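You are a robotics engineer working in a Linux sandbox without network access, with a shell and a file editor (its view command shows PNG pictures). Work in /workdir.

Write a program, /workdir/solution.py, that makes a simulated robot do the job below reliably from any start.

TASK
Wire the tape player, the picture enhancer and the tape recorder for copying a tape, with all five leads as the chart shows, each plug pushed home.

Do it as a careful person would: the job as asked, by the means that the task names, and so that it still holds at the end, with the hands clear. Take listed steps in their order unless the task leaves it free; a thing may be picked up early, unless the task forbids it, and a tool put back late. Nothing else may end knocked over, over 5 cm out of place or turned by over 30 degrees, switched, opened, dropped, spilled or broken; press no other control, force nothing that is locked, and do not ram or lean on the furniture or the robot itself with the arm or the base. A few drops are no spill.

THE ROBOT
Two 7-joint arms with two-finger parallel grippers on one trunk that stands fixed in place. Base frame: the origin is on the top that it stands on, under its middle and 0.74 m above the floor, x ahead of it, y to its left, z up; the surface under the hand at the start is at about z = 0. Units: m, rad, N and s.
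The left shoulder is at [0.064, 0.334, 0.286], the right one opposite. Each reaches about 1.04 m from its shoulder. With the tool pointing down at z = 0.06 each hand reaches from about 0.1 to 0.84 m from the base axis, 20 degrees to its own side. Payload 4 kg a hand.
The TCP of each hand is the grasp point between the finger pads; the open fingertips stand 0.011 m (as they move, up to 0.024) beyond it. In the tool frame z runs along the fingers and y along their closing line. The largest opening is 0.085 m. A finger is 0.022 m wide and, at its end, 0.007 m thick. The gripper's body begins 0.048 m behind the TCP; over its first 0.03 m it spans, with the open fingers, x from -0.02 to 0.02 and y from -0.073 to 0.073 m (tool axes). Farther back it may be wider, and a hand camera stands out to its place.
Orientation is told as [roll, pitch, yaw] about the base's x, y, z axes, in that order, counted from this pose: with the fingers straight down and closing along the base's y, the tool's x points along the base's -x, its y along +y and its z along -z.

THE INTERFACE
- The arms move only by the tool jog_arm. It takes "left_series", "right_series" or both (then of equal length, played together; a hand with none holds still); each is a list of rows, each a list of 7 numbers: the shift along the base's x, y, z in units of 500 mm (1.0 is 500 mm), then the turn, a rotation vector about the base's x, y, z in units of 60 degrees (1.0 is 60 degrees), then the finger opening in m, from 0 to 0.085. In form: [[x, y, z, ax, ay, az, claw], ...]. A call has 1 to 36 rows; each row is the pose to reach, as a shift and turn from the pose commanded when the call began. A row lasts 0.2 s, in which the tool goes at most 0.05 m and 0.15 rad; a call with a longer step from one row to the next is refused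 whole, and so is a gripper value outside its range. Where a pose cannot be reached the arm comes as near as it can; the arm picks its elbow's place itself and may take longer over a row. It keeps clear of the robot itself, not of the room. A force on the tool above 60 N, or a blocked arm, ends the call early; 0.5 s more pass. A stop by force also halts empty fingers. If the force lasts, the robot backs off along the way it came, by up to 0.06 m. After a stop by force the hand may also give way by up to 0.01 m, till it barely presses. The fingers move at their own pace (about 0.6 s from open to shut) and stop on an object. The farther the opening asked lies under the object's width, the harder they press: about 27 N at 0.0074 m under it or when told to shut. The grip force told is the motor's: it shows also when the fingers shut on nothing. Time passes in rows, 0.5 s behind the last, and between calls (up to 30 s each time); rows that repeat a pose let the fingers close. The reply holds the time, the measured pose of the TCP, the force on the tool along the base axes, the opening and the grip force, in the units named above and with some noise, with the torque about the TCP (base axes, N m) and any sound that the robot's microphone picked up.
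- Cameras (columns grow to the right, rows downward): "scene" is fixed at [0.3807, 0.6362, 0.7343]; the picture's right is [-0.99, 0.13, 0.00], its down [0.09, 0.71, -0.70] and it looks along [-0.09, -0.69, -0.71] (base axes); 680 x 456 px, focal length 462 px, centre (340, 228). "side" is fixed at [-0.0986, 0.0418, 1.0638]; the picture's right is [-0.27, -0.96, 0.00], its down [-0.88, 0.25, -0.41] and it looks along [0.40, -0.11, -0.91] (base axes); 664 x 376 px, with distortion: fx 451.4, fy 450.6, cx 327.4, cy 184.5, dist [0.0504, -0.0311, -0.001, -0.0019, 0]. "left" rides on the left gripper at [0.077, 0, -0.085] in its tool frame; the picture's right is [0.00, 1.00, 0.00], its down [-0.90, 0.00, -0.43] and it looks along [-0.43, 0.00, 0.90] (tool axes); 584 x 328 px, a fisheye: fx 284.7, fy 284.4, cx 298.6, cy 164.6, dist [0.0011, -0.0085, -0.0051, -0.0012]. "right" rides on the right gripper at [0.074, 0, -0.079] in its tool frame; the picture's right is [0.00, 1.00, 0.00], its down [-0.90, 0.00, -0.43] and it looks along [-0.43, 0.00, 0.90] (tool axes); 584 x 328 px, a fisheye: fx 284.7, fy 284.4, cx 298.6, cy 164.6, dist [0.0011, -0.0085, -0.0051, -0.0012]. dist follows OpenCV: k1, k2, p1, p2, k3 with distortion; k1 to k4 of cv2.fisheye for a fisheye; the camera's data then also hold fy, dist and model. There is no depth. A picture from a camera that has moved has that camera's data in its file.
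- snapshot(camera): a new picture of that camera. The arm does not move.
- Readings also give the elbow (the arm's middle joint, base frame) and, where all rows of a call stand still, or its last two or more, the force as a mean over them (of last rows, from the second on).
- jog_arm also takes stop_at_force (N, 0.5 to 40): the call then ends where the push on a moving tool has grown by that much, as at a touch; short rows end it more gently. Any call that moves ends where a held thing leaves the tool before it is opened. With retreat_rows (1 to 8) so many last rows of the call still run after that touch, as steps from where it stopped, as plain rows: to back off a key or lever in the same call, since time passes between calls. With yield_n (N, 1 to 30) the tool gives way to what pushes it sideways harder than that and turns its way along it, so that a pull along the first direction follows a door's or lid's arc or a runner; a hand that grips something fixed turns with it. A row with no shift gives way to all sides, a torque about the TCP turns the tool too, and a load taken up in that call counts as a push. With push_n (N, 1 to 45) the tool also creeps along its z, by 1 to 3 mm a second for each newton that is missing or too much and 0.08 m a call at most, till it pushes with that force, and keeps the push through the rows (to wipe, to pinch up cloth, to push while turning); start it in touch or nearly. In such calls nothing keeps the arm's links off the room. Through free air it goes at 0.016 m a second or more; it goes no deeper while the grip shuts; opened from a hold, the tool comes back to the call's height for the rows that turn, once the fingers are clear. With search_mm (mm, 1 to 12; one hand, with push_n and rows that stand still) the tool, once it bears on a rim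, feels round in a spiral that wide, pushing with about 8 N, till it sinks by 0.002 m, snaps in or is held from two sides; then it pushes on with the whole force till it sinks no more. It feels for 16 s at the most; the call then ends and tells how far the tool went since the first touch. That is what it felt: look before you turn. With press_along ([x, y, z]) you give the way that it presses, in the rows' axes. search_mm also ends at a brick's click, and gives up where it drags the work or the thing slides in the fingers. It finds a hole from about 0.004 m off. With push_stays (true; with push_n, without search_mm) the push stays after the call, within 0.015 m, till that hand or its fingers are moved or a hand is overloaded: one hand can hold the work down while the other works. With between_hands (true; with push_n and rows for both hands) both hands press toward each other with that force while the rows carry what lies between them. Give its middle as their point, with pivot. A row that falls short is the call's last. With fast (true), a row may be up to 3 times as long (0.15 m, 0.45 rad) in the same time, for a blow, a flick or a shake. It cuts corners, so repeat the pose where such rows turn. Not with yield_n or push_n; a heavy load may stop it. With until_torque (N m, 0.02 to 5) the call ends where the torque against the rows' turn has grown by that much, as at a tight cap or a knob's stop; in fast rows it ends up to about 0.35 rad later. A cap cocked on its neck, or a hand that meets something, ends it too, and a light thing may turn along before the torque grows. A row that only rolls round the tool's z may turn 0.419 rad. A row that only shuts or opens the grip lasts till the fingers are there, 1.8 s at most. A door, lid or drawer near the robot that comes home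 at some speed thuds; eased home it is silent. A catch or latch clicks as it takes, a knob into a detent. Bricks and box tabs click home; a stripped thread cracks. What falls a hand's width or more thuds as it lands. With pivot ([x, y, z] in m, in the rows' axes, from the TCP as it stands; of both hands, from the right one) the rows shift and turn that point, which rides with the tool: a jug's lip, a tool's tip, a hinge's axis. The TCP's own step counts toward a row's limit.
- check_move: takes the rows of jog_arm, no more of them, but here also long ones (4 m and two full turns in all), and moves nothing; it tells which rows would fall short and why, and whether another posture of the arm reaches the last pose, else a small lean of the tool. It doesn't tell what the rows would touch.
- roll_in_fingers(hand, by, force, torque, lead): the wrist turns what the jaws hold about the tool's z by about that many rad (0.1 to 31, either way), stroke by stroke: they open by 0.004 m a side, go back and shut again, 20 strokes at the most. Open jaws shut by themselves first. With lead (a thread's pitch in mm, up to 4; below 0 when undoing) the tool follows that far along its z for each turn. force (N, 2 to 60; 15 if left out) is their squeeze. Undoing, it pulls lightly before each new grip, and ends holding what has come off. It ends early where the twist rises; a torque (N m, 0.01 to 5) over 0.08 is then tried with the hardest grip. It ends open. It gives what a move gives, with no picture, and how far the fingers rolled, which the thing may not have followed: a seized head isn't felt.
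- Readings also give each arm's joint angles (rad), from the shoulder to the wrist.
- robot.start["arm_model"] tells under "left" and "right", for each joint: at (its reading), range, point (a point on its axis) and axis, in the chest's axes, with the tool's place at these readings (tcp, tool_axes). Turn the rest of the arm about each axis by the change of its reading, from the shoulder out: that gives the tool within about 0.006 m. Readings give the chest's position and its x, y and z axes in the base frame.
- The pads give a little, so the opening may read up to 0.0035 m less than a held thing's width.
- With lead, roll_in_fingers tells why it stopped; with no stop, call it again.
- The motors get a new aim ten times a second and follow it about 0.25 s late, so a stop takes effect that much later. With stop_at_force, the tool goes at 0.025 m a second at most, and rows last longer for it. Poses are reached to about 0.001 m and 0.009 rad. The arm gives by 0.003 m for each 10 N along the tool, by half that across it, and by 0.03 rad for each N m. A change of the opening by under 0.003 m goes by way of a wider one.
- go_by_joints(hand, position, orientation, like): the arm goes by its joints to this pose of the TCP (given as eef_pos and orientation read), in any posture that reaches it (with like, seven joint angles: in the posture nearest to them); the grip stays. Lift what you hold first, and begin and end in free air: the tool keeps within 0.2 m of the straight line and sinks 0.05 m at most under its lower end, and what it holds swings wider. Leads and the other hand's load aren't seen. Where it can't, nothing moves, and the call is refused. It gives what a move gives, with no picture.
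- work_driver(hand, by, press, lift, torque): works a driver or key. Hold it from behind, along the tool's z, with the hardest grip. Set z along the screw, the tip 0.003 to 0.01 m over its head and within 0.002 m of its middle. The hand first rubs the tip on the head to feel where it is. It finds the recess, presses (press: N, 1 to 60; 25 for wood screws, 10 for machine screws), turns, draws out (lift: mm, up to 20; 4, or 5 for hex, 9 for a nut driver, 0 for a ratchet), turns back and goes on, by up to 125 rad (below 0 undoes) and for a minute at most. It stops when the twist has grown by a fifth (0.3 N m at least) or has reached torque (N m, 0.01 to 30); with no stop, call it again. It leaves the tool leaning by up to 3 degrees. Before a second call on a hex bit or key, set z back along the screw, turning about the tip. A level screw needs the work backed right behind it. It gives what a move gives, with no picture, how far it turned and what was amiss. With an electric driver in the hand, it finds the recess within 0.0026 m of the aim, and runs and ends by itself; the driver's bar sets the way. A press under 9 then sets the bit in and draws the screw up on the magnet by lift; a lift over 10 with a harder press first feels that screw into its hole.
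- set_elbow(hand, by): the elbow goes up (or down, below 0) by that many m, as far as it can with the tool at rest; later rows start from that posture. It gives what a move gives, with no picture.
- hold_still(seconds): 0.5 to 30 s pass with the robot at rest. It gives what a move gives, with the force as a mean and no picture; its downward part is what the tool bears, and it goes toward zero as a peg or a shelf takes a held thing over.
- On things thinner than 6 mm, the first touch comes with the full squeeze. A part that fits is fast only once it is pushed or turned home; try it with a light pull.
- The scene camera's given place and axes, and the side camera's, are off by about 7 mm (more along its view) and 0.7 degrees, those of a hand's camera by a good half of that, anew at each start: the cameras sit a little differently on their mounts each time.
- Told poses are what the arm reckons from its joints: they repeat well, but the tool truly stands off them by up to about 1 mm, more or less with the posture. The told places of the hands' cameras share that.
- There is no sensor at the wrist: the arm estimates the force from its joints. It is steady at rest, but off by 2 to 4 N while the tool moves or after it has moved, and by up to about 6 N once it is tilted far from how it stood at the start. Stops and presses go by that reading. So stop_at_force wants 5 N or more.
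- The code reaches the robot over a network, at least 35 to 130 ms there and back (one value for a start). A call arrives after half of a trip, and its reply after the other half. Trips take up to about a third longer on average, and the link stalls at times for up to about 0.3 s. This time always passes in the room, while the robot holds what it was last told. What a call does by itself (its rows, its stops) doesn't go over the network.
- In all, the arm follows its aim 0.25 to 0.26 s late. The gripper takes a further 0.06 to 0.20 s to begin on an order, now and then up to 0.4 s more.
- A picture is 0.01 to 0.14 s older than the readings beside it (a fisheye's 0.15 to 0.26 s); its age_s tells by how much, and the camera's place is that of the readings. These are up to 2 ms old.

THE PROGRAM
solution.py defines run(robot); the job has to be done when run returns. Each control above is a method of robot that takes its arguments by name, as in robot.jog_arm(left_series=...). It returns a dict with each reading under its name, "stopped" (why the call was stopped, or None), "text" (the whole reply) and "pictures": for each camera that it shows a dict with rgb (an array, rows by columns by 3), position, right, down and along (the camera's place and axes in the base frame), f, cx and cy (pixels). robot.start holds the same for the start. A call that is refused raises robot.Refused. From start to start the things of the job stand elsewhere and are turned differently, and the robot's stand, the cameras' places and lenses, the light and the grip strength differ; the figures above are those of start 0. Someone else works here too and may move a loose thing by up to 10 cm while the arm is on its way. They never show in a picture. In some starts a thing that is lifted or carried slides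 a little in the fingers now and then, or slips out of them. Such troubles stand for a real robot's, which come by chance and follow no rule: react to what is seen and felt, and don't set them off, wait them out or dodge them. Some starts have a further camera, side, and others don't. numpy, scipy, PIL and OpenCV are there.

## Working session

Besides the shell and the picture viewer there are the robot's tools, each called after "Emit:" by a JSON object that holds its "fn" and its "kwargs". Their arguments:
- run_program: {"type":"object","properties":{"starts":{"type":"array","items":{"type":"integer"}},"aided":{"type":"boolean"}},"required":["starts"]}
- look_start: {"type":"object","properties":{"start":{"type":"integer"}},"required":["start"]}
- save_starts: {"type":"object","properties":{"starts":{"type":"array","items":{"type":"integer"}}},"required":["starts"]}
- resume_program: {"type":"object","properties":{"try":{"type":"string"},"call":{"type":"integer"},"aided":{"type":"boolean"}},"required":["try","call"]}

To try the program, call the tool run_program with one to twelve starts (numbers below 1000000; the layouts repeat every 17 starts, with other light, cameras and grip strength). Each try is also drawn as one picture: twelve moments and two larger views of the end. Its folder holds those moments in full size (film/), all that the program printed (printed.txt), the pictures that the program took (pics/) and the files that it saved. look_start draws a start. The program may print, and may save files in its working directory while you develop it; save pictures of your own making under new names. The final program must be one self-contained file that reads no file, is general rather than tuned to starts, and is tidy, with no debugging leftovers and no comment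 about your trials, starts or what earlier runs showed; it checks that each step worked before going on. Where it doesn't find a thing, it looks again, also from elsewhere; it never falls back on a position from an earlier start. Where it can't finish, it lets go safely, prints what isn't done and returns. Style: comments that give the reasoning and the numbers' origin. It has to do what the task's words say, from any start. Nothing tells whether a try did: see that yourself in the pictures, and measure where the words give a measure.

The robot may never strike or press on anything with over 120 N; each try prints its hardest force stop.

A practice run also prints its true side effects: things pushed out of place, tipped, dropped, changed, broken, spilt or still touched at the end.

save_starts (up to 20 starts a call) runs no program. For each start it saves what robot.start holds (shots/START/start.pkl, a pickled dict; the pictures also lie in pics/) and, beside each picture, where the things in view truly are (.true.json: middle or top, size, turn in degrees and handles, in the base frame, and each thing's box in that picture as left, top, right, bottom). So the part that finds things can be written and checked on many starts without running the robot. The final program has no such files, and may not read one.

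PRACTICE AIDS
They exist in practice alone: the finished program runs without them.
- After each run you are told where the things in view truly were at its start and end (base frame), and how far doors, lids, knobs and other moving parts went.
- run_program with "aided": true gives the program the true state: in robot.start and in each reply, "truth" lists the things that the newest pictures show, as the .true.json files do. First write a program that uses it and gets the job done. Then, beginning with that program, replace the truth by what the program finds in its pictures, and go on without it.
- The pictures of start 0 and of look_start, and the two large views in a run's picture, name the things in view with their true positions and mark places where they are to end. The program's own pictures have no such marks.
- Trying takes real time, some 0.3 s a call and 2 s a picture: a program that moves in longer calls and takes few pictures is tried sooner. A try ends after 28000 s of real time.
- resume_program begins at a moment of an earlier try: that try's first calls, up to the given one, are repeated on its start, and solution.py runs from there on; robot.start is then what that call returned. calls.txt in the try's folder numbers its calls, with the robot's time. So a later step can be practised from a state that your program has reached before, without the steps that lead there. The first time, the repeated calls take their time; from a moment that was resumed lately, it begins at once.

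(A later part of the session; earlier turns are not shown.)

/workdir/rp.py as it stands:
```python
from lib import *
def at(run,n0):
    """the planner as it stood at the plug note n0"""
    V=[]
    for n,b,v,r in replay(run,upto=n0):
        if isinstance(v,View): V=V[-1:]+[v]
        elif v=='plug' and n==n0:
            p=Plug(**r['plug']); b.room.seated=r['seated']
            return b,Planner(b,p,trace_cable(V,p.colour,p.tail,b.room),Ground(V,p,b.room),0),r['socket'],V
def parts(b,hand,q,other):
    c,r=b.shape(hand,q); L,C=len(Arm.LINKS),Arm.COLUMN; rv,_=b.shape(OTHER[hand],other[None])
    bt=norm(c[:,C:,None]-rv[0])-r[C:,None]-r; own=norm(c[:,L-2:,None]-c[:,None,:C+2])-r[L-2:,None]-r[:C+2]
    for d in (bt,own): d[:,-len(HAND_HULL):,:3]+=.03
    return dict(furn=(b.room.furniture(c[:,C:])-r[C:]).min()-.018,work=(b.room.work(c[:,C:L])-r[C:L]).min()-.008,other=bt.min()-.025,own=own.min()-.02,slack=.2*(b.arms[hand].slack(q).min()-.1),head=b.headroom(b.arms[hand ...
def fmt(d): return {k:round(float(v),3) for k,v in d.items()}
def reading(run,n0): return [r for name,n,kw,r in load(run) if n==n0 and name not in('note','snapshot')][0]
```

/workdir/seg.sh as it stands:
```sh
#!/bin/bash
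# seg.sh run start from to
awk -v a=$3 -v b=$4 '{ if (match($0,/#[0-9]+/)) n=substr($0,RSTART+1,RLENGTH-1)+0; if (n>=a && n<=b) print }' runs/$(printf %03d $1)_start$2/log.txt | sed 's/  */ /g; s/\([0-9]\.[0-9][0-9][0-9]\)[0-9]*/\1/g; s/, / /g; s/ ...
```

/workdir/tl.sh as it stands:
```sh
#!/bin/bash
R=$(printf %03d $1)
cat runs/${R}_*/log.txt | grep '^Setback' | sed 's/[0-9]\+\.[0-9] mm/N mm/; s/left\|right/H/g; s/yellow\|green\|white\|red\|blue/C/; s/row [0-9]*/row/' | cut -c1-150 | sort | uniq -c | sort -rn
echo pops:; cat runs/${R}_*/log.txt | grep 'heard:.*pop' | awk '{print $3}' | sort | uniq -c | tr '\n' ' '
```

Emit:
{"fn": "run_program", "kwargs": {"starts": [207,204,206,208,210,211,217,375,402,367,354,372], "aided": true}}

```text
start 207: the program ran to its end; ended at 945 s after 432 calls; force stops 0; side effects: none; picture: runs/048_start207/film.png
truly, at the start (base frame, m): yellow lead middle [0.404, 0.018, 0.031]; yellow plug middle [0.348, 0.167, 0.007], turned -167.0 degrees; yellow plug middle [0.527, -0.07, 0.067], turned 73.0 degrees; green lead middle [0.408, -0.378, 0.002]; green plug middle [0.39, -0.209, 0.007], turned 4.0 degrees; green plug middle [0.451, -0.543, 0.006], turned 19.0 degrees; white lead middle [0.315, -0.038, 0.002]; white plug middle [0.298, 0.293, 0.007], turned 11.0 degrees; white plug middle [0.335, -0.369, 0.006], turned 5.0 degrees; red lead middle [0.254, -0.216, 0.002]; red plug middle [0.195, 0.11, 0.007], turned 12.0 degrees; red plug middle [0.313, -0.542, 0.007], turned 18.0 degrees; blue lead middle [0.365, -0.258, 0.004]; blue plug middle [0.322, 0.11, 0.008], turned -76.0 degrees; blue plug middle [0.36, -0.656, 0.007], turned 6.0 degrees; tape player middle [0.511, 0.102, 0.038], turned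 -91.0 degrees
truly, at the end (base frame, m): yellow lead middle [0.422, -0.017, 0.097]; yellow plug middle [0.456, 0.028, 0.089], turned -130.0 degrees; yellow plug middle [0.465, -0.085, 0.074], turned -171.0 degrees; green lead middle [0.474, -0.225, 0.152]; green plug middle [0.465, -0.145, 0.074], turned -48.0 degrees; green plug middle [0.454, -0.272, 0.089], turned -47.0 degrees; white lead middle [0.41, -0.093, 0.074]; white plug middle [0.458, 0.128, 0.089], turned -101.0 degrees; white plug middle [0.459, -0.322, 0.089], turned -88.0 degrees; red lead middle [0.41, -0.145, 0.081]; red plug middle [0.457, 0.078, 0.089], turned -109.0 degrees; red plug middle [0.465, -0.372, 0.089], turned -109.0 degrees; blue lead middle [0.415, -0.134, 0.08]; blue plug middle [0.459, 0.177, 0.087], turned -71.0 degrees; blue plug middle [0.471, -0.422, 0.087], turned -135.0 degrees
seated 10 tries [1, 1, 2, 1, 1, 1, 1, 1, 1, 1] wall 2010

start 204: the program ran to its end; ended at 1435 s after 603 calls; force stops 0; side effects: none; picture: runs/048_start204/film.png
truly, at the start (base frame, m): yellow lead middle [0.275, 0.15, 0.002]; yellow plug middle [0.28, 0.322, 0.007], turned 2.0 degrees; yellow plug middle [0.271, -0.022, 0.007], turned 3.0 degrees; green lead middle [0.323, -0.346, 0.002]; green plug middle [0.272, -0.182, 0.007], turned -168.0 degrees; green plug middle [0.374, -0.51, 0.007], turned 22.0 degrees; white lead middle [0.183, -0.064, 0.002]; white plug middle [0.169, 0.261, 0.006], turned -179.0 degrees; white plug middle [0.196, -0.389, 0.006], turned -7.0 degrees; red lead middle [0.197, -0.066, 0.003]; red plug middle [0.224, 0.264, 0.007], turned 58.0 degrees; red plug middle [0.165, -0.395, 0.007], turned -7.0 degrees; blue lead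 middle [0.15, -0.168, 0.003]; blue plug middle [0.09, 0.23, 0.006], turned 8.0 degrees; blue plug middle [0.204, -0.567, 0.006], turned -173.0 degrees; wiring chart middle [0.578, -0.094, 0.186], turned -88.0 degrees
truly, at the end (base frame, m): yellow lead middle [0.344, -0.03, 0.166]; yellow plug middle [0.36, 0.034, 0.089], turned -116.0 degrees; yellow plug middle [0.357, -0.083, 0.074], turned 94.0 degrees; green lead middle [0.359, -0.212, 0.166]; green plug middle [0.359, -0.143, 0.074], turned -107.0 degrees; green plug middle [0.371, -0.299, 0.089], turned -76.0 degrees; white lead middle [0.326, -0.107, 0.078]; white plug middle [0.355, 0.134, 0.089], turned -143.0 degrees; white plug middle [0.387, -0.346, 0.089], turned -56.0 degrees; red lead middle [0.333, -0.152, 0.081]; red plug middle [0.357, 0.084, 0.089], turned -120.0 degrees; red plug middle [0.403, -0.394, 0.089], turned 159.0 degrees; blue lead middle [0.331, -0.139, 0.078]; blue plug middle [0.352, 0.184, 0.087], turned -128.0 degrees; blue plug middle [0.419, -0.441, 0.087], turned -128.0 degrees
seated 10 tries [1, 1, 3, 1, 1, 2, 1, 2, 1, 1] wall 2728

start 206: the program ran to its end; ended at 1189 s after 478 calls; force stops 0; side effects: none; picture: runs/048_start206/film.png
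truly, at the start (base frame, m): yellow lead middle [0.29, 0.216, 0.002]; yellow plug middle [0.274, 0.387, 0.007], turned 9.0 degrees; yellow plug middle [0.306, 0.045, 0.007], turned 10.0 degrees; green lead middle [0.267, -0.177, 0.002]; green plug middle [0.256, -0.005, 0.007], turned 9.0 degrees; green plug middle [0.277, -0.348, 0.007], turned 7.0 degrees; white lead middle [0.202, 0.007, 0.002]; white plug middle [0.198, 0.339, 0.007], turned 8.0 degrees; white plug middle [0.205, -0.324, 0.006], turned 2.0 degrees; red lead middle [0.227, 0.082, 0.002]; red plug middle [0.215, 0.414, 0.007], turned 5.0 degrees; red plug middle [0.239, -0.249, 0.007], turned 10.0 degrees; blue lead middle [0.157, 0.026, 0.002]; blue plug middle [0.144, 0.43, 0.007], turned 10.0 degrees; blue plug middle [0.17, -0.378, 0.006], turned 3.0 degrees; tape recorder middle [0.424, -0.195, 0.038], turned -89.0 degrees
truly, at the end (base frame, m): yellow lead middle [0.432, 0.128, 0.126]; yellow plug middle [0.395, 0.178, 0.089], turned -104.0 degrees; yellow plug middle [0.384, 0.062, 0.074], turned 61.0 degrees; green lead middle [0.354, -0.063, 0.166]; green plug middle [0.385, 0.001, 0.074], turned 153.0 degrees; green plug middle [0.369, -0.121, 0.089], turned -79.0 degrees; white lead middle [0.342, 0.047, 0.075]; white plug middle [0.388, 0.277, 0.089], turned -9.0 degrees; white plug middle [0.37, -0.171, 0.089], turned -62.0 degrees; red lead middle [0.344, 0.017, 0.079]; red plug middle [0.392, 0.227, 0.089], turned -113.0 degrees; red plug middle [0.372, -0.221, 0.089], turned 175.0 degrees; blue lead middle [0.33, -0.008, 0.073]; blue plug middle [0.384, 0.327, 0.087], turned -114.0 degrees; blue plug middle [0.372, -0.271, 0.087], turned 156.0 degrees
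seated 10 tries [2, 5, 1, 1, 1, 1, 1, 1, 2, 6] wall 2422

start 208: the program ran to its end; ended at 770 s after 328 calls; force stops 0; side effects: none; picture: runs/048_start208/film.png
truly, at the start (base frame, m): yellow lead middle [0.375, 0.257, 0.002]; yellow plug middle [0.374, 0.428, 0.007], turned 4.0 degrees; yellow plug middle [0.376, 0.085, 0.007], turned 5.0 degrees; green lead middle [0.338, -0.253, 0.002]; green plug middle [0.354, -0.082, 0.007], turned 1.0 degrees; green plug middle [0.322, -0.423, 0.007], turned 1.0 degrees; white lead middle [0.308, 0.075, 0.003]; white plug middle [0.311, 0.404, 0.006], turned 2.0 degrees; white plug middle [0.232, -0.242, 0.007], turned 152.0 degrees; red lead middle [0.313, -0.016, 0.003]; red plug middle [0.295, 0.312, 0.006], turned 5.0 degrees; red plug middle [0.352, -0.342, 0.007], turned -151.0 degrees; blue lead middle [0.235, 0.015, 0.002]; blue plug middle [0.211, 0.418, 0.007], turned 12.0 degrees; blue plug middle [0.259, -0.389, 0.006], turned 5.0 degrees; tape recorder middle [0.525, -0.235, 0.038], turned -89.0 degrees
truly, at the end (base frame, m): yellow lead middle [0.442, 0.078, 0.165]; yellow plug middle [0.449, 0.154, 0.089], turned -101.0 degrees; yellow plug middle [0.477, 0.021, 0.074], turned 92.0 degrees; green lead middle [0.454, -0.107, 0.092]; green plug middle [0.483, -0.04, 0.075], turned 24.0 degrees; green plug middle [0.47, -0.161, 0.089], turned -68.0 degrees; white lead middle [0.422, 0.023, 0.077]; white plug middle [0.445, 0.254, 0.089], turned -95.0 degrees; white plug middle [0.471, -0.211, 0.089], turned -84.0 degrees; red lead middle [0.418, -0.025, 0.075]; red plug middle [0.447, 0.204, 0.089], turned -101.0 degrees; red plug middle [0.472, -0.261, 0.089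], turned -97.0 degrees; blue lead middle [0.416, -0.006, 0.071]; blue plug middle [0.443, 0.304, 0.087], turned -86.0 degrees; blue plug middle [0.473, -0.311, 0.087], turned -119.0 degrees
seated 10 tries [2, 1, 1, 1, 1, 1, 1, 3, 1, 1] wall 1799

start 210: the program ran to its end; ended at 681 s after 302 calls; force stops 0; side effects: none; picture: runs/048_start210/film.png
truly, at the start (base frame, m): yellow lead middle [0.385, 0.194, 0.002]; yellow plug middle [0.426, 0.361, 0.007], turned -10.0 degrees; yellow plug middle [0.344, 0.027, 0.007], turned -9.0 degrees; green lead middle [0.385, -0.302, 0.002]; green plug middle [0.379, -0.13, 0.007], turned 7.0 degrees; green plug middle [0.391, -0.473, 0.007], turned 6.0 degrees; white lead middle [0.332, -0.123, 0.002]; white plug middle [0.35, 0.207, 0.006], turned 168.0 degrees; white plug middle [0.333, -0.455, 0.006], turned 1.0 degrees; red lead middle [0.295, -0.034, 0.002]; red plug middle [0.331, 0.295, 0.007], turned -6.0 degrees; red plug middle [0.259, -0.364, 0.007], turned 2.0 degrees; blue lead middle [0.216, -0.195, 0.002]; blue plug middle [0.211, 0.209, 0.007], turned 9.0 degrees; blue plug middle [0.221, -0.599, 0.006], turned 2.0 degrees; tape player middle [0.513, 0.151, 0.038], turned -93.0 degrees
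truly, at the end (base frame, m): yellow lead middle [0.459, 0.047, 0.109]; yellow plug middle [0.457, 0.079, 0.09], turned 16.0 degrees; yellow plug middle [0.457, -0.041, 0.074], turned -17.0 degrees; green lead middle [0.468, -0.158, 0.168]; green plug middle [0.456, -0.101, 0.074], turned -153.0 degrees; green plug middle [0.46, -0.211, 0.089], turned -61.0 degrees; white lead middle [0.406, -0.053, 0.076]; white plug middle [0.461, 0.178, 0.089], turned 49.0 degrees; white plug middle [0.458, -0.261, 0.089], turned -71.0 degrees; red lead middle [0.401, -0.081, 0.084]; red plug middle [0.458, 0.128, 0.089], turned -120.0 degrees; red plug middle [0.456, -0.312, 0.089], turned -120.0 degrees; blue lead middle [0.402, -0.069, 0.069]; blue plug middle [0.463, 0.228, 0.087], turned -91.0 degrees; blue plug middle [0.453, -0.361, 0.087], turned -110.0 degrees
seated 10 tries [1, 1, 2, 2, 1, 1, 1, 1, 1, 1] wall 1561

start 211: the program ran to its end; ended at 906 s after 381 calls; force stops 0; side effects: none; picture: runs/048_start211/film.png
truly, at the start (base frame, m): yellow lead middle [0.334, 0.212, 0.007]; yellow plug middle [0.368, 0.381, 0.006], turned -13.0 degrees; yellow plug middle [0.287, 0.048, 0.006], turned 162.0 degrees; green lead middle [0.382, -0.22, 0.002]; green plug middle [0.353, -0.051, 0.007], turned 15.0 degrees; green plug middle [0.41, -0.39, 0.007], turned 14.0 degrees; white lead middle [0.319, 0.029, 0.003]; white plug middle [0.305, 0.358, 0.006], turned -3.0 degrees; white plug middle [0.311, -0.298, 0.006], turned 169.0 degrees; red lead middle [0.315, -0.067, 0.002]; red plug middle [0.38, 0.257, 0.007], turned -13.0 degrees; red plug middle [0.278, -0.395, 0.007], turned 1.0 degrees; blue lead middle [0.218, 0.126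, 0.002]; blue plug middle [0.19, 0.53, 0.007], turned 12.0 degrees; blue plug middle [0.246, -0.277, 0.006], turned 5.0 degrees; tape player middle [0.499, 0.258, 0.038], turned -89.0 degrees
truly, at the end (base frame, m): yellow lead middle [0.466, 0.108, 0.168]; yellow plug middle [0.476, 0.18, 0.089], turned 52.0 degrees; yellow plug middle [0.437, 0.066, 0.074], turned 131.0 degrees; green lead middle [0.444, -0.05, 0.17]; green plug middle [0.443, 0.006, 0.074], turned -139.0 degrees; green plug middle [0.438, -0.113, 0.089], turned -71.0 degrees; white lead middle [0.409, 0.056, 0.075]; white plug middle [0.471, 0.28, 0.089], turned -47.0 degrees; white plug middle [0.44, -0.163, 0.089], turned -57.0 degrees; red lead middle [0.411, 0.009, 0.076]; red plug middle [0.473, 0.23, 0.089], turned -102.0 degrees; red plug middle [0.442, -0.213, 0.089], turned -86.0 degrees; blue lead middle [0.397, 0.043, 0.073]; blue plug middle [0.469, 0.33, 0.087], turned -112.0 degrees; blue plug middle [0.444, -0.263, 0.087], turned -173.0 degrees
seated 10 tries [1, 1, 2, 2, 2, 1, 1, 1, 2, 1] wall 1901

start 217: the program ran to its end; ended at 903 s after 391 calls; force stops 0; side effects: none; picture: runs/048_start217/film.png
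truly, at the start (base frame, m): yellow lead middle [0.32, 0.084, 0.007]; yellow plug middle [0.342, 0.254, 0.006], turned -7.0 degrees; yellow plug middle [0.284, -0.084, 0.007], turned 170.0 degrees; green lead middle [0.334, -0.156, 0.004]; green plug middle [0.288, 0.009, 0.006], turned 19.0 degrees; green plug middle [0.364, -0.325, 0.006], turned -171.0 degrees; white lead middle [0.364, -0.101, 0.003]; white plug middle [0.293, 0.223, 0.006], turned 7.0 degrees; white plug middle [0.423, -0.426, 0.007], turned 50.0 degrees; red lead middle [0.335, 0.074, 0.002]; red plug middle [0.383, 0.4, 0.007], turned -5.0 degrees; red plug middle [0.28, -0.25, 0.007], turned 173.0 degrees; blue lead middle [0.269, 0.023, 0.002]; blue plug middle [0.264, 0.427, 0.007], turned 8.0 degrees; blue plug middle [0.275, -0.381, 0.006], turned 2.0 degrees; tape recorder middle [0.5, -0.255, 0.038], turned -90.0 degrees
truly, at the end (base frame, m): yellow lead middle [0.459, 0.058, 0.168]; yellow plug middle [0.442, 0.142, 0.089], turned -60.0 degrees; yellow plug middle [0.475, 0.013, 0.075], turned -168.0 degrees; green lead middle [0.464, -0.112, 0.168]; green plug middle [0.475, -0.046, 0.074], turned 12.0 degrees; green plug middle [0.461, -0.196, 0.089], turned -101.0 degrees; white lead middle [0.458, -0.013, 0.132]; white plug middle [0.452, 0.241, 0.089], turned -128.0 degrees; white plug middle [0.471, -0.245, 0.089], turned 44.0 degrees; red lead middle [0.444, -0.036, 0.113]; red plug middle [0.447, 0.192, 0.089], turned -24.0 degrees; red plug middle [0.481, -0.294, 0.09], turned -82.0 degrees; blue lead middle [0.42, -0.028, 0.079]; blue plug middle [0.457, 0.291, 0.087], turned -96.0 degrees; blue plug middle [0.49, -0.343, 0.087], turned -149.0 degrees
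seated 10 tries [1, 2, 1, 1, 1, 3, 1, 1, 1, 1] wall 1986

start 375: the program ran to its end; ended at 675 s after 282 calls; force stops 0; side effects: none; picture: runs/048_start375/film.png
truly, at the start (base frame, m): yellow lead middle [0.269, 0.042, 0.002]; yellow plug middle [0.292, 0.213, 0.007], turned 167.0 degrees; yellow plug middle [0.246, -0.128, 0.007], turned -6.0 degrees; green lead middle [0.293, -0.271, 0.002]; green plug middle [0.301, -0.099, 0.007], turned 3.0 degrees; green plug middle [0.285, -0.442, 0.007], turned 1.0 degrees; white lead middle [0.297, 0.014, 0.002]; white plug middle [0.333, 0.343, 0.006], turned 174.0 degrees; white plug middle [0.252, -0.315, 0.006], turned -7.0 degrees; red lead middle [0.212, -0.041, 0.002]; red plug middle [0.24, 0.29, 0.007], turned 0.0 degrees; red plug middle [0.153, -0.365, 0.007], turned -20.0 degrees; blue lead middle [0.237, -0.061, 0.002]; blue plug middle [0.288, 0.34, 0.007], turned 5.0 degrees; blue plug middle [0.186, -0.461, 0.006], turned -10.0 degrees; tape recorder middle [0.462, -0.285, 0.038], turned -90.0 degrees
truly, at the end (base frame, m): yellow lead middle [0.396, 0.008, 0.171]; yellow plug middle [0.413, 0.077, 0.089], turned -105.0 degrees; yellow plug middle [0.396, -0.037, 0.074], turned -129.0 degrees; green lead middle [0.391, -0.15, 0.171]; green plug middle [0.398, -0.097, 0.074], turned 114.0 degrees; green plug middle [0.409, -0.211, 0.089], turned -64.0 degrees; white lead middle [0.37, -0.035, 0.078]; white plug middle [0.404, 0.176, 0.09], turned -23.0 degrees; white plug middle [0.409, -0.26, 0.089], turned -78.0 degrees; red lead middle [0.358, -0.084, 0.076]; red plug middle [0.408, 0.127, 0.089], turned -116.0 degrees; red plug middle [0.409, -0.31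, 0.089], turned -119.0 degrees; blue lead middle [0.354, -0.068, 0.074]; blue plug middle [0.398, 0.226, 0.087], turned -97.0 degrees; blue plug middle [0.409, -0.361, 0.087], turned -130.0 degrees
seated 10 tries [1, 1, 1, 1, 1, 1, 2, 1, 1, 1] wall 1518

start 402: the program ran to its end; ended at 611 s after 269 calls; force stops 0; side effects: none; picture: runs/048_start402/film.png
truly, at the start (base frame, m): yellow lead middle [0.371, 0.212, 0.002]; yellow plug middle [0.363, 0.383, 0.007], turned 6.0 degrees; yellow plug middle [0.38, 0.04, 0.007], turned 8.0 degrees; green lead middle [0.346, -0.175, 0.002]; green plug middle [0.338, -0.004, 0.007], turned 9.0 degrees; green plug middle [0.355, -0.347, 0.007], turned 7.0 degrees; white lead middle [0.309, 0.059, 0.002]; white plug middle [0.292, 0.39, 0.007], turned 17.0 degrees; white plug middle [0.325, -0.272, 0.006], turned 4.0 degrees; red lead middle [0.219, 0.01, 0.002]; red plug middle [0.164, 0.336, 0.007], turned 13.0 degrees; red plug middle [0.282, -0.315, 0.007], turned 6.0 degrees; blue lead middle [0.252, -0.109, 0.003]; blue plug middle [0.21, 0.275, 0.006], turned 31.0 degrees; blue plug middle [0.202, -0.503, 0.006], turned 176.0 degrees; tape player middle [0.512, 0.226, 0.038], turned -90.0 degrees
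truly, at the end (base frame, m): yellow lead middle [0.451, 0.074, 0.169]; yellow plug middle [0.46, 0.151, 0.089], turned -113.0 degrees; yellow plug middle [0.465, 0.015, 0.074], turned 115.0 degrees; green lead middle [0.436, -0.107, 0.169]; green plug middle [0.465, -0.045, 0.074], turned 105.0 degrees; green plug middle [0.435, -0.177, 0.089], turned -81.0 degrees; white lead middle [0.419, 0.013, 0.077]; white plug middle [0.459, 0.251, 0.089], turned -85.0 degrees; white plug middle [0.435, -0.227, 0.089], turned -82.0 degrees; red lead middle [0.405, -0.032, 0.074]; red plug middle [0.459, 0.2, 0.089], turned -89.0 degrees; red plug middle [0.436, -0.277, 0.089], turned -127.0 degrees; blue lead middle [0.409, -0.018, 0.073]; blue plug middle [0.459, 0.301, 0.087], turned -95.0 degrees; blue plug middle [0.436, -0.327, 0.087], turned -120.0 degrees
seated 10 tries [1, 1, 1, 1, 1, 1, 1, 1, 1, 1] wall 1469

start 367: the program ran to its end; ended at 729 s after 328 calls; force stops 0; side effects: none; picture: runs/048_start367/film.png
truly, at the start (base frame, m): yellow lead middle [0.37, 0.25, 0.002]; yellow plug middle [0.37, 0.422, 0.007], turned 3.0 degrees; yellow plug middle [0.37, 0.078, 0.007], turned 4.0 degrees; green lead middle [0.361, -0.157, 0.002]; green plug middle [0.342, 0.014, 0.007], turned 18.0 degrees; green plug middle [0.375, -0.328, 0.007], turned 7.0 degrees; white lead middle [0.339, 0.124, 0.002]; white plug middle [0.285, 0.451, 0.007], turned -172.0 degrees; white plug middle [0.398, -0.203, 0.007], turned 8.0 degrees; red lead middle [0.247, 0.029, 0.002]; red plug middle [0.193, 0.356, 0.007], turned 12.0 degrees; red plug middle [0.3, -0.298, 0.007], turned 17.0 degrees; blue lead middle [0.309, -0.078, 0.002];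 blue plug middle [0.295, 0.326, 0.007], turned 10.0 degrees; blue plug middle [0.323, -0.481, 0.006], turned 3.0 degrees; tape recorder middle [0.52, -0.202, 0.038], turned -89.0 degrees
truly, at the end (base frame, m): yellow lead middle [0.478, 0.128, 0.168]; yellow plug middle [0.446, 0.201, 0.089], turned -22.0 degrees; yellow plug middle [0.481, 0.065, 0.074], turned -91.0 degrees; green lead middle [0.46, -0.057, 0.169]; green plug middle [0.479, 0.005, 0.074], turned 65.0 degrees; green plug middle [0.465, -0.128, 0.089], turned -65.0 degrees; white lead middle [0.431, 0.058, 0.09]; white plug middle [0.459, 0.3, 0.089], turned 92.0 degrees; white plug middle [0.466, -0.177, 0.09], turned 115.0 degrees; red lead middle [0.421, 0.013, 0.081]; red plug middle [0.452, 0.25, 0.089], turned -100.0 degrees; red plug middle [0.468, -0.228, 0.089], turned -117.0 degrees; blue lead middle [0.421, 0.034, 0.071]; blue plug middle [0.465, 0.349, 0.087], turned -116.0 degrees; blue plug middle [0.469, -0.278, 0.087], turned -60.0 degrees
seated 10 tries [1, 3, 1, 1, 1, 2, 1, 1, 1, 1] wall 1633

start 354: the program ran to its end; ended at 847 s after 349 calls; force stops 0; side effects: none; picture: runs/048_start354/film.png
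truly, at the start (base frame, m): yellow lead middle [0.303, 0.319, 0.002]; yellow plug middle [0.315, 0.491, 0.007], turned -1.0 degrees; yellow plug middle [0.292, 0.148, 0.007], turned 1.0 degrees; green lead middle [0.306, -0.152, 0.002]; green plug middle [0.352, 0.013, 0.007], turned -10.0 degrees; green plug middle [0.261, -0.318, 0.007], turned -12.0 degrees; white lead middle [0.255, 0.18, 0.002]; white plug middle [0.262, 0.511, 0.007], turned 6.0 degrees; white plug middle [0.248, -0.152, 0.006], turned 0.0 degrees; red lead middle [0.231, 0.006, 0.002]; red plug middle [0.238, 0.337, 0.007], turned 1.0 degrees; red plug middle [0.224, -0.326, 0.007], turned 6.0 degrees; blue lead middle [0.188, 0.019, 0.002]; blue plug middle [0.234, 0.42, 0.007], turned 2.0 degrees; blue plug middle [0.142, -0.382, 0.006], turned -6.0 degrees; tape player middle [0.46, 0.318, 0.038], turned -89.0 degrees
truly, at the end (base frame, m): yellow lead middle [0.458, 0.192, 0.128]; yellow plug middle [0.409, 0.242, 0.089], turned 18.0 degrees; yellow plug middle [0.437, 0.107, 0.074], turned -69.0 degrees; green lead middle [0.392, -0.021, 0.145]; green plug middle [0.451, 0.049, 0.074], turned 137.0 degrees; green plug middle [0.411, -0.084, 0.089], turned -61.0 degrees; white lead middle [0.369, 0.106, 0.073]; white plug middle [0.407, 0.342, 0.089], turned -166.0 degrees; white plug middle [0.412, -0.134, 0.09], turned -50.0 degrees; red lead middle [0.377, 0.056, 0.078]; red plug middle [0.408, 0.291, 0.089], turned -89.0 degrees; red plug middle [0.413, -0.184, 0.089], turned -145.0 degrees; blue lead middle [0.37, 0.079, 0.071]; blue plug middle [0.406, 0.392, 0.087], turned -93.0 degrees; blue plug middle [0.413, -0.234, 0.087], turned -153.0 degrees
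seated 10 tries [1, 1, 1, 1, 1, 1, 5, 1, 1, 1] wall 1844

start 372: the program ran to its end; ended at 901 s after 373 calls; force stops 0; side effects: none; picture: runs/048_start372/film.png
truly, at the start (base frame, m): yellow lead middle [0.33, 0.181, 0.002]; yellow plug middle [0.327, 0.353, 0.007], turned 5.0 degrees; yellow plug middle [0.334, 0.009, 0.007], turned 6.0 degrees; green lead middle [0.26, -0.286, 0.002]; green plug middle [0.241, -0.117, 0.007], turned 8.0 degrees; green plug middle [0.277, -0.455, 0.007], turned 4.0 degrees; white lead middle [0.276, -0.061, 0.003]; white plug middle [0.282, 0.268, 0.006], turned 171.0 degrees; white plug middle [0.285, -0.391, 0.006], turned 3.0 degrees; red lead middle [0.263, -0.152, 0.003]; red plug middle [0.293, 0.176, 0.006], turned -2.0 degrees; red plug middle [0.237, -0.473, 0.006], turned -167.0 degrees; blue lead middle [0.216, -0.016, 0.002]; blue plug middle [0.238, 0.387, 0.007], turned 5.0 degrees; blue plug middle [0.194, -0.42, 0.006], turned -2.0 degrees; tape recorder middle [0.441, -0.286, 0.038], turned -91.0 degrees
truly, at the end (base frame, m): yellow lead middle [0.384, 0.062, 0.114]; yellow plug middle [0.422, 0.1, 0.089], turned -121.0 degrees; yellow plug middle [0.409, -0.03, 0.075], turned 28.0 degrees; green lead middle [0.403, -0.185, 0.102]; green plug middle [0.421, -0.09, 0.074], turned -101.0 degrees; green plug middle [0.39, -0.21, 0.089], turned 174.0 degrees; white lead middle [0.388, -0.039, 0.121]; white plug middle [0.421, 0.2, 0.089], turned 174.0 degrees; white plug middle [0.388, -0.26, 0.089], turned 2.0 degrees; red lead middle [0.424, -0.094, 0.112]; red plug middle [0.422, 0.15, 0.089], turned -102.0 degrees; red plug middle [0.387, -0.31, 0.089], turned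 -151.0 degrees; blue lead middle [0.364, -0.053, 0.073]; blue plug middle [0.421, 0.25, 0.087], turned -100.0 degrees; blue plug middle [0.386, -0.359, 0.087], turned -123.0 degrees
seated 10 tries [2, 1, 1, 1, 3, 2, 1, 2, 1, 1] wall 2067
```

```bash
cd /workdir && cp -r src old/src_048 && ./tl.sh 48; export OMP_NUM_THREADS=1 OPENBLAS_NUM_THREADS=1; python3 sm.py 48 206 204 354 | cut -c1-210
```

```text
      4 Setback: the fingers came down on something.
      2 Setback: no clear way for the H arm.
      1 Setback: the plug is not where it was measuC.
      1 Setback: the lead is caught.
      1 Setback: the fingers are N mm apart, which is no proper hold.
      1 Setback: the arm has no room for that move.
      1 Setback: the H arm has no room for the carry.
pops:
START 206
  #15 yellow p1 (274 389 6) h95 t0 SHIFT l r0 l-50 k0 st7>(285 570 8) s112 c0.2
  #54 yellow e1 (302 255 6) h95 t0 SHOVE pla (32 2 0)
  #79 yellow e2 (304 254 6) h103 t0 SHIFT r r0 l25 k-38 st7>(271 269 8) s158 c3.6
  #99 yellow e3 (281 262 6) h118 t0 SHIFT l r-60 l50 k0 st134>(278 109 67) s-157 c5.0 FOLLOW
  #137 yellow e4 (230 180 6) h151 t0 SHIFT r r0 l0 k0 st19>(263 191 8) s158 c1.8
  #328 blue p1 (144 428 6) h91 t0 SHIFT l r0 l-50 k25 st19>(250 274 8) s68 c1.6
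  #369 blue r1 (170 -349 6) h-82 t0 SHIFT r r0 l50 k0 st86>(237 -87 8) s-90 c2.9 !right arm has no room for ca
  #380 blue r2 (169 -348 6) h-82 t0 SHIFT r r0 l50 k-25 st98>(223 -60 8) s-90 c3.0
  #397 blue r3 (225 -120 7) h-91 t3 SEAT r r0 l58 k12 s-75 c1.6 !no clear way for right arm.
  #405 blue r4 !no clear way for right arm.
  #408 blue r5 SHIFT r r30 l0 k0 st110>(254 196 100) s-151 c2.7 FOLLOW
START 204
  unpin 3 HEAVE rec (28 -7 10)
  #162 green r1 (375 -511 6) h-72 t0 g7 SHIFT r r0 l0 k-25 st7>(264 -558 8) s-113 c1.7 !lead is caught. HEAVE rec (2 -1 1) HEAVE rec (0 0 0) HEAVE rec (2 -1 1) HEAVE rec (1 -1 1) HEAVE rec no SHOVE rec no
  #343 green r2 (372 -514 6) h-80 t0 SHIFT r r0 l-25 k-38 st13>(251 -487 8) s-113 c2.8 SHOVE rec no
  #436 white r1 (195 -389 6) h-98 t0 SHIFT l r0 l25 k0 st50>(250 -409 8) s-113 c3.3
  #503 red r1 (158 -379 6) h-98 t0 SHIFT r r0 l50 k-38 st7>(223 -412 8) s-113 c4.0
START 354
  #158 white p1 (262 437 6) h96 t0 SEAT l r0 l58 k0 s75 c2.5 !fingers came down on somethi
  #181 white p2 (262 436 6) h96 t0 SEAT l r0 l58 k0 s75 c2.4 !fingers came down on somethi
  #195 white p3 (262 436 6) h96 t0 SEAT l r0 l58 k12 s90 c2.9 !fingers came down on somethi
  #239 white p4 (263 436 6) h96 t0 SHIFT r r0 l50 k0 st19>(290 241 8) s90 c1.1
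```

```bash
cd /workdir && ./seg.sh 48 354 158 240 | cut -c1-170 | head -70; cat t17.py
```

```text
 #158 carry_out right [0.461 -0.218 0.208] F [-2.6 -0.8 -0.7] gap 0.023
== #158 t373 white ('player' 'SOUND 1') 1
 guess #158 white [0.299 0.352 0.006] head 88 match 0.64
 #159 close_views left [0.41 0.458 0.326] F [-0.9 0.7 2.5] gap 0.024
 #160 close_views left [0.255 0.423 0.116] F [-0.2 0.4 2.7] gap 0.024
 #161 close_views left [0.254 0.423 0.117] F [-0.9 0.8 1.67] gap 0.024
 #163 close_views left [0.273 0.4 0.149] F [-2.9 -0.6 -0.1] gap 0.024
 #164 close_views left [0.316 0.387 0.194] F [-2.1 0.6 0.6] gap 0.024
 #165 close_views left [0.316 0.387 0.194] F [-1.57 0.36 1.02] gap 0.024
 guess #166 white [0.260 0.436 0.006] head 96 match 0.62
 #167 close_views left [0.251 0.446 0.103] F [-1.9 -1.4 2.2] gap 0.024
 #168 close_views left [0.252 0.446 0.103] F [-1.83 -0.75 1.35] gap 0.024
 #170 close_views left [0.260 0.441 0.102] F [-3.5 1.5 -0.1] gap 0.024
 #171 close_views left [0.276 0.450 0.102] F [-1.4 -1.9 1.8] gap 0.024
 #172 close_views left [0.276 0.450 0.102] F [-1.18 -2.19 1.94] gap 0.024
 PLUG #173 [0.262 0.436 0.006] head 96 tilt 0 match 0.62 err [-0.7 0.7 -0.5] yaw -174.0 tilt 90
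 SEAT left roll 0 lean 58 skew 0 rev 0 st 0.019 side 75 to [0.406 0.342 0.094] cost 2.45
 #174 get_ready right [0.350 -0.328 0.719] F [-2.3 0.4 0.2] gap 0.023
 #175 get_ready left [0.265 0.418 0.177] F [-3.7 -0.3 1.4] gap 0.024
 #176 get_ready go_ left [0.264 0.419 0.177] F [-3.2 -2.7 2.7] gap 0.024
 #177 take left [0.264 0.418 0.046] F [-1.7 0.8 3.0] gap 0.023
 #179 take left [0.263 0.419 0.027] F [-1.2 -2.5 4.7] gap 0.023 TOUCH r8
 #180 lay_back left [0.263 0.419 0.027] F [-1.34 -1.93 4.67] gap 0.023
 #181 lay_back left [0.263 0.419 0.177] F [-1.6 0.4 1.7] gap 0.023
Setback: the fingers came down on something.
== #181 t422 white ('player' 'SOUND 1') 2
 guess #181 white [0.262 0.436 0.007] head 96 match 0.80
 #182 close_views left [0.270 0.472 0.095] F [-0.2 0.5 -1.3] gap 0.023
 #183 close_views left [0.270 0.472 0.095] F [-0.35 1.81 -0.46] gap 0.023
 #185 close_views left [0.253 0.435 0.101] F [0.8 -0.8 0.9] gap 0.023
 #186 close_views left [0.252 0.425 0.109] F [-1.0 1.7 -1.8] gap 0.023
 #187 close_views left [0.252 0.425 0.109] F [-1.58 1.46 -1.8] gap 0.023
 PLUG #188 [0.262 0.435 0.006] head 96 tilt 0 match 0.62 err [-0.6 -0.4 -0.5] yaw -174.0 tilt 90
 SEAT left roll 0 lean 58 skew 0 rev 0 st 0.019 side 75 to [0.406 0.342 0.094] cost 2.41
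 #189 get_ready left [0.264 0.417 0.177] F [-1.2 1.0 2.6] gap 0.023
 #190 get_ready go_ left [0.264 0.417 0.177] F [-0.8 -0.9 0.4] gap 0.023
 #191 take left [0.263 0.418 0.046] F [0.3 -1.2 3.0] gap 0.023
 #193 take left [0.265 0.418 0.026] F [-1.2 -0.5 3.0] gap 0.023 TOUCH r8
 #194 lay_back left [0.265 0.418 0.026] F [-1.78 -0.35 2.69] gap 0.023
 #195 lay_back left [0.265 0.418 0.176] F [-2.7 -1.7 1.3] gap 0.023
Setback: the fingers came down on something.
== #195 t451 white ('player' 'SOUND 1') 3
 guess #195 white [0.262 0.435 0.008 ] head 96 match 0.80
 #196 close_views left [0.270 0.472 0.094] F [0.3 -1.7 0.1] gap 0.023
 #197 close_views left [0.270 0.471 0.094] F [0.85 -0.51 0.04] gap 0.023
 #199 close_views left [0.256 0.438 0.101] F [-0.4 2.6 -0.2] gap 0.023
 #200 close_views left [0.252 0.423 0.109] F [-0.1 1.2 0.7] gap 0.023
 #201 close_views left [0.252 0.424 0.109] F [-0.14 1.07 -0.62] gap 0.023
 PLUG #202 [0.262 0.435 0.006] head 96 tilt 0 match 0.63 err [-0.7 -0.4 -0.5] yaw -174.0 tilt 90
 SEAT left roll 0 lean 58 skew 12 rev 0 st 0.019 side 90 to [0.406 0.342 0.094] cost 2.89
 #203 get_ready left [0.224 0.411 0.179] F [-1.2 1.3 0.0] gap 0.023
 #204 get_ready left [0.266 0.418 0.176] F [-4.6 -0.3 3.3] gap 0.023
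 #205 get_ready go_ left [0.266 0.418 0.177] F [-1.4 0.6 1.1] gap 0.023
 #206 take left [0.266 0.418 0.047] F [-1.3 1.0 2.7] gap 0.028
 #208 take left [0.266 0.418 0.026] F [-0.6 -2.5 3.0] gap 0.028 TOUCH r8
 #209 lay_back left [0.267 0.418 0.026] F [0.29 -1.97 2.79] gap 0.028
 #210 lay_back left [0.266 0.418 0.177] F [0.3 0.0 0.3] gap 0.028
Setback: the fingers came down on something.
== #210 t480 red ('recorder' 'SOUND 2') 1
 guess #210 red [ 0.266 -0.187 0.006] head -92 match 0.76
 #211 close_views right [0.191 -0.122 0.139] F [-1.1 -0.7 1.4] gap 0.023
 #212 close_views right [0.191 -0.122 0.139] F [-0.78 -0.56 1.02] gap 0.023
 #214 close_views right [0.294 -0.145 0.210] F [-1.0 -1.8 -1.2] gap 0.023
 #215 close_views right [0.294 -0.145 0.210] F [-1.23 -1.61 -1.43] gap 0.023
 guess #216 red [ 0.225 -0.262 0.006] head -92 match 0.80
 #217 close_views right [0.211 -0.213 0.113] F [-0.3 0.4 0.1] gap 0.023
 #218 close_views right [0.211 -0.213 0.113] F [-0.38 0.44 0.11] gap 0.023
 #220 close_views go_ right [0.175 -0.172 0.075] F [-0.2 1.2 0.8] gap 0.023
 #221 close_views right [0.175 -0.172 0.075] F [-0.43 1.5 1.01] gap 0.023
 PLUG #222 [ 0.225 -0.263 0.006] head -91 tilt 0 match 0.88 err [ 0.9 -2.2 -0.5] yaw -1.0 tilt 90
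from rp import *
b,P,s,V=at('39.119',int(sys.argv[1]))
c=P.seating(s); print(c.hand,c.posture,c.cost); h=c.hand
b.reading=reading('39.119',int(sys.argv[2])); o=b.joints(OTHER[h]); print(b.joints(h),o, b.headroom(b.tool(h)))
line=joint_line(b.joints(h),c.posture)
for q in line[::-8][::-1]: print(q.round(2),fmt(parts(b,h,q[None],o)))
t=time.time(); print(b.route(h,[c.posture]),time.time()-t)
```

```bash
cd /workdir && grep -v "^       " runs/048_start204/log.txt | cut -c1-170 | sed -n 1,140p | grep -v "guess\|TOUCH\|push" | head -90; cat src/75_heave.py
```

```text
 UNPIN #15 ('recorder', 'VIDEO IN')
 PLUG #24 [ 0.3753 -0.5116  0.0065] head -71 tilt 0 match 0.87 err [ 1.3 -1.6 -0.5] yaw 22.0 tilt 90
 HEAVE #27 recorder [ 0.4138 -0.3404  0.0533] [ 0.4477 -0.3508  0.2453]
  now True [ 0.4421 -0.3483  0.2442]
 UNPIN #52 ('recorder', 'VIDEO IN')
 PLUG #60 [ 0.3739 -0.5113  0.0065] head -72 tilt 0 match 0.82 err [ 0.9 -1.3 -0.5] yaw -166.0 tilt 90
  cable 36 50 [ 0.2862 -0.2259  0.002 ]
 UNPIN #75 ('recorder', 'SOUND 1')
 PLUG #81 [ 0.1963 -0.3888  0.0065] head -97 tilt 0 match 0.58 err [0.3 0.2 0.5] yaw -7.0 tilt 90
  cable 23 103 [0.1693 0.2061 0.0021]
== #110 t210 yellow ('player', 'VIDEO OUT') 1
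 PLUG #116 [0.2796 0.3221 0.0065] head 88 tilt 0 match 0.73 err [-0.4  0.1 -0.5] yaw 2.0 tilt 90
 SEAT left roll 0 lean 42 skew 0 rev 0 st 0.019 side 60 to [0.36  0.034 0.094] cost 1.53
== #133 t270 yellow ('enhancer', 'IN') 1
 PLUG #145 [ 0.2646 -0.0963  0.0117] head -45 tilt -26 match 0.75 err [ 1.6 -1.3 -0.3] yaw -159.0 tilt 63
 SEAT left roll 0 lean 58 skew 12 rev 0 st 0.019 side -135 to [ 0.358 -0.084  0.08 ] cost 1.02
== #162 t330 green ('recorder', 'VIDEO IN') 1
 PLUG #170 [ 0.3747 -0.5115  0.0065] head -72 tilt 0 match 0.47 err [ 1.7 -1.5 -0.5] yaw -166.0 tilt 90
 SHIFT right roll 0 lean 0 skew -25 rev 1 st 0.007 side -113 to [ 0.264 -0.558  0.008] cost 1.70
Setback: the lead is caught.
 UNPIN #180 ('enhancer', 'OUT')
 PLUG #186 [ 0.2725 -0.1839  0.0065] head 107 tilt 0 match 0.85 err [ 0.5  1.1 -0.5] yaw 150.0 tilt 90
 HEAVE #189 recorder [ 0.442  -0.3483  0.2439] [ 0.4489 -0.3507  0.2962]
  now True [ 0.4447 -0.35    0.2712]
 UNPIN #212 ('enhancer', 'OUT')
 PLUG #221 [ 0.2724 -0.1841  0.0065] head 107 tilt 0 match 0.84 err [ 0.4  0.9 -0.5] yaw 60.0 tilt 90
 HEAVE #224 recorder [ 0.4447 -0.35    0.2719] [ 0.4494 -0.3516  0.3068]
  now True [ 0.4442 -0.35    0.2821]
 UNPIN #247 ('enhancer', 'OUT')
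 PLUG #256 [ 0.2726 -0.1841  0.0065] head 107 tilt 0 match 0.84 err [ 0.6  0.9 -0.5] yaw 42.0 tilt 90
 HEAVE #259 recorder [ 0.444  -0.3503  0.2808] [ 0.451  -0.3524  0.3332]
  now True [ 0.4466 -0.352   0.3082]
 UNPIN #282 ('enhancer', 'OUT')
 PLUG #291 [ 0.2726 -0.1844  0.0065] head 107 tilt 0 match 0.84 err [ 0.6  0.6 -0.5] yaw 42.0 tilt 90
 HEAVE #294 recorder [ 0.4466 -0.3518  0.3085] [ 0.4513 -0.3531  0.3435]
  now True [ 0.448  -0.3535  0.3284]
 UNPIN #317 ('enhancer', 'OUT')
 PLUG #326 [ 0.2728 -0.1843  0.0065] head 107 tilt 0 match 0.83 err [ 0.8  0.7 -0.5] yaw 42.0 tilt 90
 HEAVE #329 recorder [ 0.4479 -0.3535  0.3284] None
  now False [ 0.4479 -0.3535  0.3284]
 SHOVE #329 recorder [ 0.4479 -0.3535  0.3284] None
  now False [ 0.4479 -0.3535  0.3284]
 UNPIN #329 ('recorder', 'VIDEO IN')
 PLUG #336 [ 0.3719 -0.514   0.0065] head -81 tilt 0 match 0.83 err [-0.1 -1.  -0.5] yaw 34.0 tilt 90
  cable 32 50 [ 0.2882 -0.2315  0.002 ]
== #343 t712 green ('recorder', 'VIDEO IN') 2
 PLUG #349 [ 0.3722 -0.5136  0.0065] head -80 tilt 0 match 0.85 err [ 0.2 -0.6 -0.5] yaw 34.0 tilt 90
 SHOVE #349 recorder [ 0.4479 -0.353   0.3286] None
  now False [ 0.4479 -0.353   0.3286]
 SHIFT right roll 0 lean -25 skew -38 rev 1 st 0.013 side -113 to [ 0.251 -0.487  0.008] cost 2.81
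== #361 t755 green ('recorder', 'VIDEO IN') 3
 PLUG #368 [ 0.2517 -0.4903  0.0065] head -119 tilt 0 match 0.86 err [-0.3 -2.3  0.5] yaw -28.0 tilt 90
 SEAT right roll 0 lean 42 skew -12 rev 0 st 0.019 side -75 to [ 0.372 -0.3    0.094] cost 1.60
== #384 t810 green ('enhancer', 'OUT') 1
 PLUG #399 [ 0.2903 -0.1791  0.0114] head 171 tilt -25 match 0.86 err [ 0.3 -0.1 -0.6] yaw -107.0 tilt 63
 SEAT left roll 0 lean 22 skew 0 rev 0 st 0.019 side 180 to [ 0.359 -0.144  0.079] cost 1.95
== #415 t880 red ('player', 'SOUND 2') 1
 PLUG #423 [0.2233 0.2649 0.0065] head 84 tilt 0 match 0.90 err [-0.7  0.9 -0.5] yaw 58.0 tilt 90
 SEAT left roll 0 lean 50 skew 0 rev 0 st 0.019 side 60 to [0.357 0.084 0.094] cost 1.34
== #436 t942 white ('recorder', 'SOUND 1') 1
 PLUG #445 [ 0.1954 -0.3888  0.0065] head -98 tilt 0 match 0.59 err [ 0.4  0.2 -0.5] yaw -6.0 tilt 90
 SHIFT left roll 0 lean 25 skew 0 rev 1 st 0.050 side -113 to [ 0.25  -0.409  0.008] cost 3.33
== #458 t1014 white ('recorder', 'SOUND 1') 2
 PLUG #464 [ 0.2407 -0.4461  0.0065] head -108 tilt 0 match 0.59 err [-0.3 -1.1 -0.5] yaw -17.0 tilt 90
 SEAT right roll 0 lean 50 skew 0 rev 0 st 0.019 side -60 to [ 0.388 -0.347  0.094] cost 2.39
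== #480 t1088 white ('player', 'SOUND 1') 1
 PLUG #486 [0.1745 0.1608 0.0065] head 98 tilt 0 match 0.64 err [-1.5  0.8 -0.5] yaw -172.0 tilt 90
 SEAT left roll 0 lean 58 skew -12 rev 0 st 0.019 side 45 to [0.354 0.134 0.094] cost 1.70
== #503 t1150 red ('recorder', 'SOUND 2') 1
 PLUG #511 [ 0.158  -0.379   0.0065] head -98 tilt 0 match 0.89 err [ 1.  -2.  -0.5] yaw 173.0 tilt 90
 SHIFT right roll 0 lean 50 skew -38 rev 0 st 0.007 side -113 to [ 0.223 -0.412  0.008] cost 3.96
== #522 t1206 red ('recorder', 'SOUND 2') 2
 PLUG #529 [ 0.2286 -0.404   0.0065] head -100 tilt 0 match 0.90 err [ 0.6 -1.   0.5] yaw 169.0 tilt 90
 SEAT right roll 0 lean 58 skew 0 rev 0 st 0.019 side -120 to [ 0.404 -0.394  0.094] cost 1.89
== #543 t1270 blue ('player', 'PAUSE') 1
 PLUG #552 [0.1059 0.1734 0.0065] head 119 tilt 0 match 0.82 err [-0.1 -1.6 -0.5] yaw 32.0 tilt 90
 SEAT left roll 0 lean 58 skew 12 rev 0 st 0.019 side 60 to [0.352 0.184 0.094] cost 1.71
== #569 t1350 blue ('recorder', 'PAUSE') 1
 PLUG #577 [ 0.2129 -0.5168  0.0065] head -100 tilt 0 match 0.80 err [ 0.9  0.2 -0.5] yaw -10.0 tilt 90
 SEAT right roll 0 lean 50 skew -24 rev 0 st 0.019 side -135 to [ 0.42  -0.442  0.094] cost 2.20
 REVIEW #591 enhancer
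  seated 10 snaps 10 pops 0
 REVIEW #594 player
  seated 10 snaps 10 pops 0
 REVIEW #597 recorder
  seated 10 snaps 10 pops 0
All ten plugs are home.


# ---------------------------------------------------------------------------------------------
# Moving a device back
# ---------------------------------------------------------------------------------------------
# A device may stand on a lead. Pulled, the cable would only wedge behind a foot; so both hands
# raise the device's front and set it down just behind the cable. One hand shoves a device that
# leaves the fingers no room at a plug, or that a cable has dragged forward.

FOOT_INSET = 0.015     # of a device's feet from its edges


def runs_into(plug, device):
    """Whether the plug lies on the table beside the device, with its cable heading for it."""
    beside = inward(device.frame, plug.centre)[0] > -device.size[0] / 2 - 0.01
    return (plug.match > 0.3 and plug.centre[2] < 0.02 and beside
            and device.distance(plug.point(np.arange(0.03, 0.2, 0.01))).min() < 0.01)


def stands_between(plugs, device):
    """Whether the device reaches the straight line between a lead's plugs."""
    ends = [plug.centre for plug in plugs if plug.match > 0.3 and plug.centre[2] < 0.02]
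    return any(segment_distance(device.outline(), *pair).min() < 0.012
               for pair in itertools.combinations(ends, 2))


def shove_offset(device, push, spin):
    """How far to the left of its middle a device is to be shoved, to go back and turn so. Its
    feet resist turning as a ring does that runs through them."""
    return -norm(device.size[:2] / 2 - FOOT_INSET) ** 2 * spin / push


def place_behind(room, device, first, balls, heaved):
    """The device at the place that best clears the balls (x, y, z, radius), within 0.04 m and
    0.38 rad of where it stood at first (0.05 m and 0.52 rad are allowed), and off its neighbours
    and the chart. None if that is not worth a move."""
    others = [d for d in room.devices.values() if d is not device]

    def cost(moved):
        outline, away = moved.outline(), moved.place - first
        crowding = (ramp(min(d.distance(outline).min() for d in others), 0.015, 0.005)
                    + ramp(box_distance(outline - room.chart, (0.05, 0.21, 1)).min(), 0, -0.015))
        return ((balls[:, 3] - moved.distance(balls[:, :3])).max(initial=0) + 0.03 * crowding
                + 0.3 * norm(away[:2]) + 0.02 * abs(away[2])
                + 5 * max(norm(away[:2]) - 0.04, 0) + max(abs(away[2]) - 0.38, 0))

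    def after(push, spin):
        """In a heave the back feet slide straight on, as a barrow's wheels roll: to skid them
        sideways would take more grip than the pads have. In a shove the middle does so."""
        axle = heaved * (device.size[0] / 2 - FOOT_INSET)
        shift = [axle, push, -axle] @ level(device.place[2] + spin * np.array([0, 0.5, 1]))
        return Device(device.name, *(device.place + shift + spin * EZ))

    def can_do(push, spin):
        if heaved:
            return push >= 0.1 * abs(spin)
        return abs(shove_offset(device, push, spin)) < device.size[1] / 2 - FOOT_INSET

    moves = itertools.product(np.arange(0.002, 0.04, 0.002), np.radians(np.arange(-18, 19)))
    best = min((after(*move) for move in moves if can_do(*move)), key=cost)
    return best if best.apart(device) > 0.01 else None


def side_holds(body, hand, device, motion):
    """Ways to set the shut fingertips against the device's side, near its front, and to follow
    its motion from there: (the poses aloft, beside it and at it; the arm's posture aloft)."""
    side, balls = 1 if hand == "left" else -1, hand_balls(0.0)
    out = side * device.frame[:3, 1]
    for under_top, lean in itertools.product((0.036, 0.028, 0.02, 0.013),
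                                             np.radians((20, 30, 12, 40))):
        back, up = np.cos(lean) * EZ + np.sin(lean) * out, np.sin(lean) * EZ - np.cos(lean) * out
        spot = outward(device.frame, device.size * [-0.5, side / 2, 1] + [0.02, 0, -under_top])
        for camera in (up, -up):
            tool = aligned(spot + PAD_END * back - PAD_HALF * up, camera, -back)
            way = [body.aloft(shifted(tool, 0.003 * out)), shifted(tool, 0.003 * out), tool]
            if body.clearance(steps_through(way[:2], 0.005), balls)[0].min() > 0.002:
                q = body.arms[hand].postures(way[:1])[1]
                q = q[np.argsort(norm((q - PARKED) * JOINT_WEIGHT))]
                # With the wrist bent as in parking, the way there is short. It is stiffer where
                # two of its joints share the squeeze.
                q = q[(q[:, 5] > 0) & (body.arms[hand].wrist_lever(q, out) < 0.24)]
                path = steps_through(way + [motion @ tool])
                spare = body.rehearse(hand, q, [path] * len(q), PARKED)
                yield from ((way, posture) for posture in q[spare > 0.005][:2])


def clasp(body, device, motion):
    """A side hold for each hand, such that the arms keep apart; or None."""
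    holds = [list(itertools.islice(side_holds(body, hand, device, motion), 12)) for hand in HANDS]
    for left, right in itertools.product(*holds):
        high_and_low = [np.array([q, body.arms[hand].follow(q[None], way[2], 8)[0][0]])
                        for hand, (way, q) in zip(HANDS, (left, right))]
        if all(body.spare("left", high_and_low[0], q).min() > 0.005 for q in high_and_low[1]):
            return dict(zip(HANDS, (left, right)))
    return None
```

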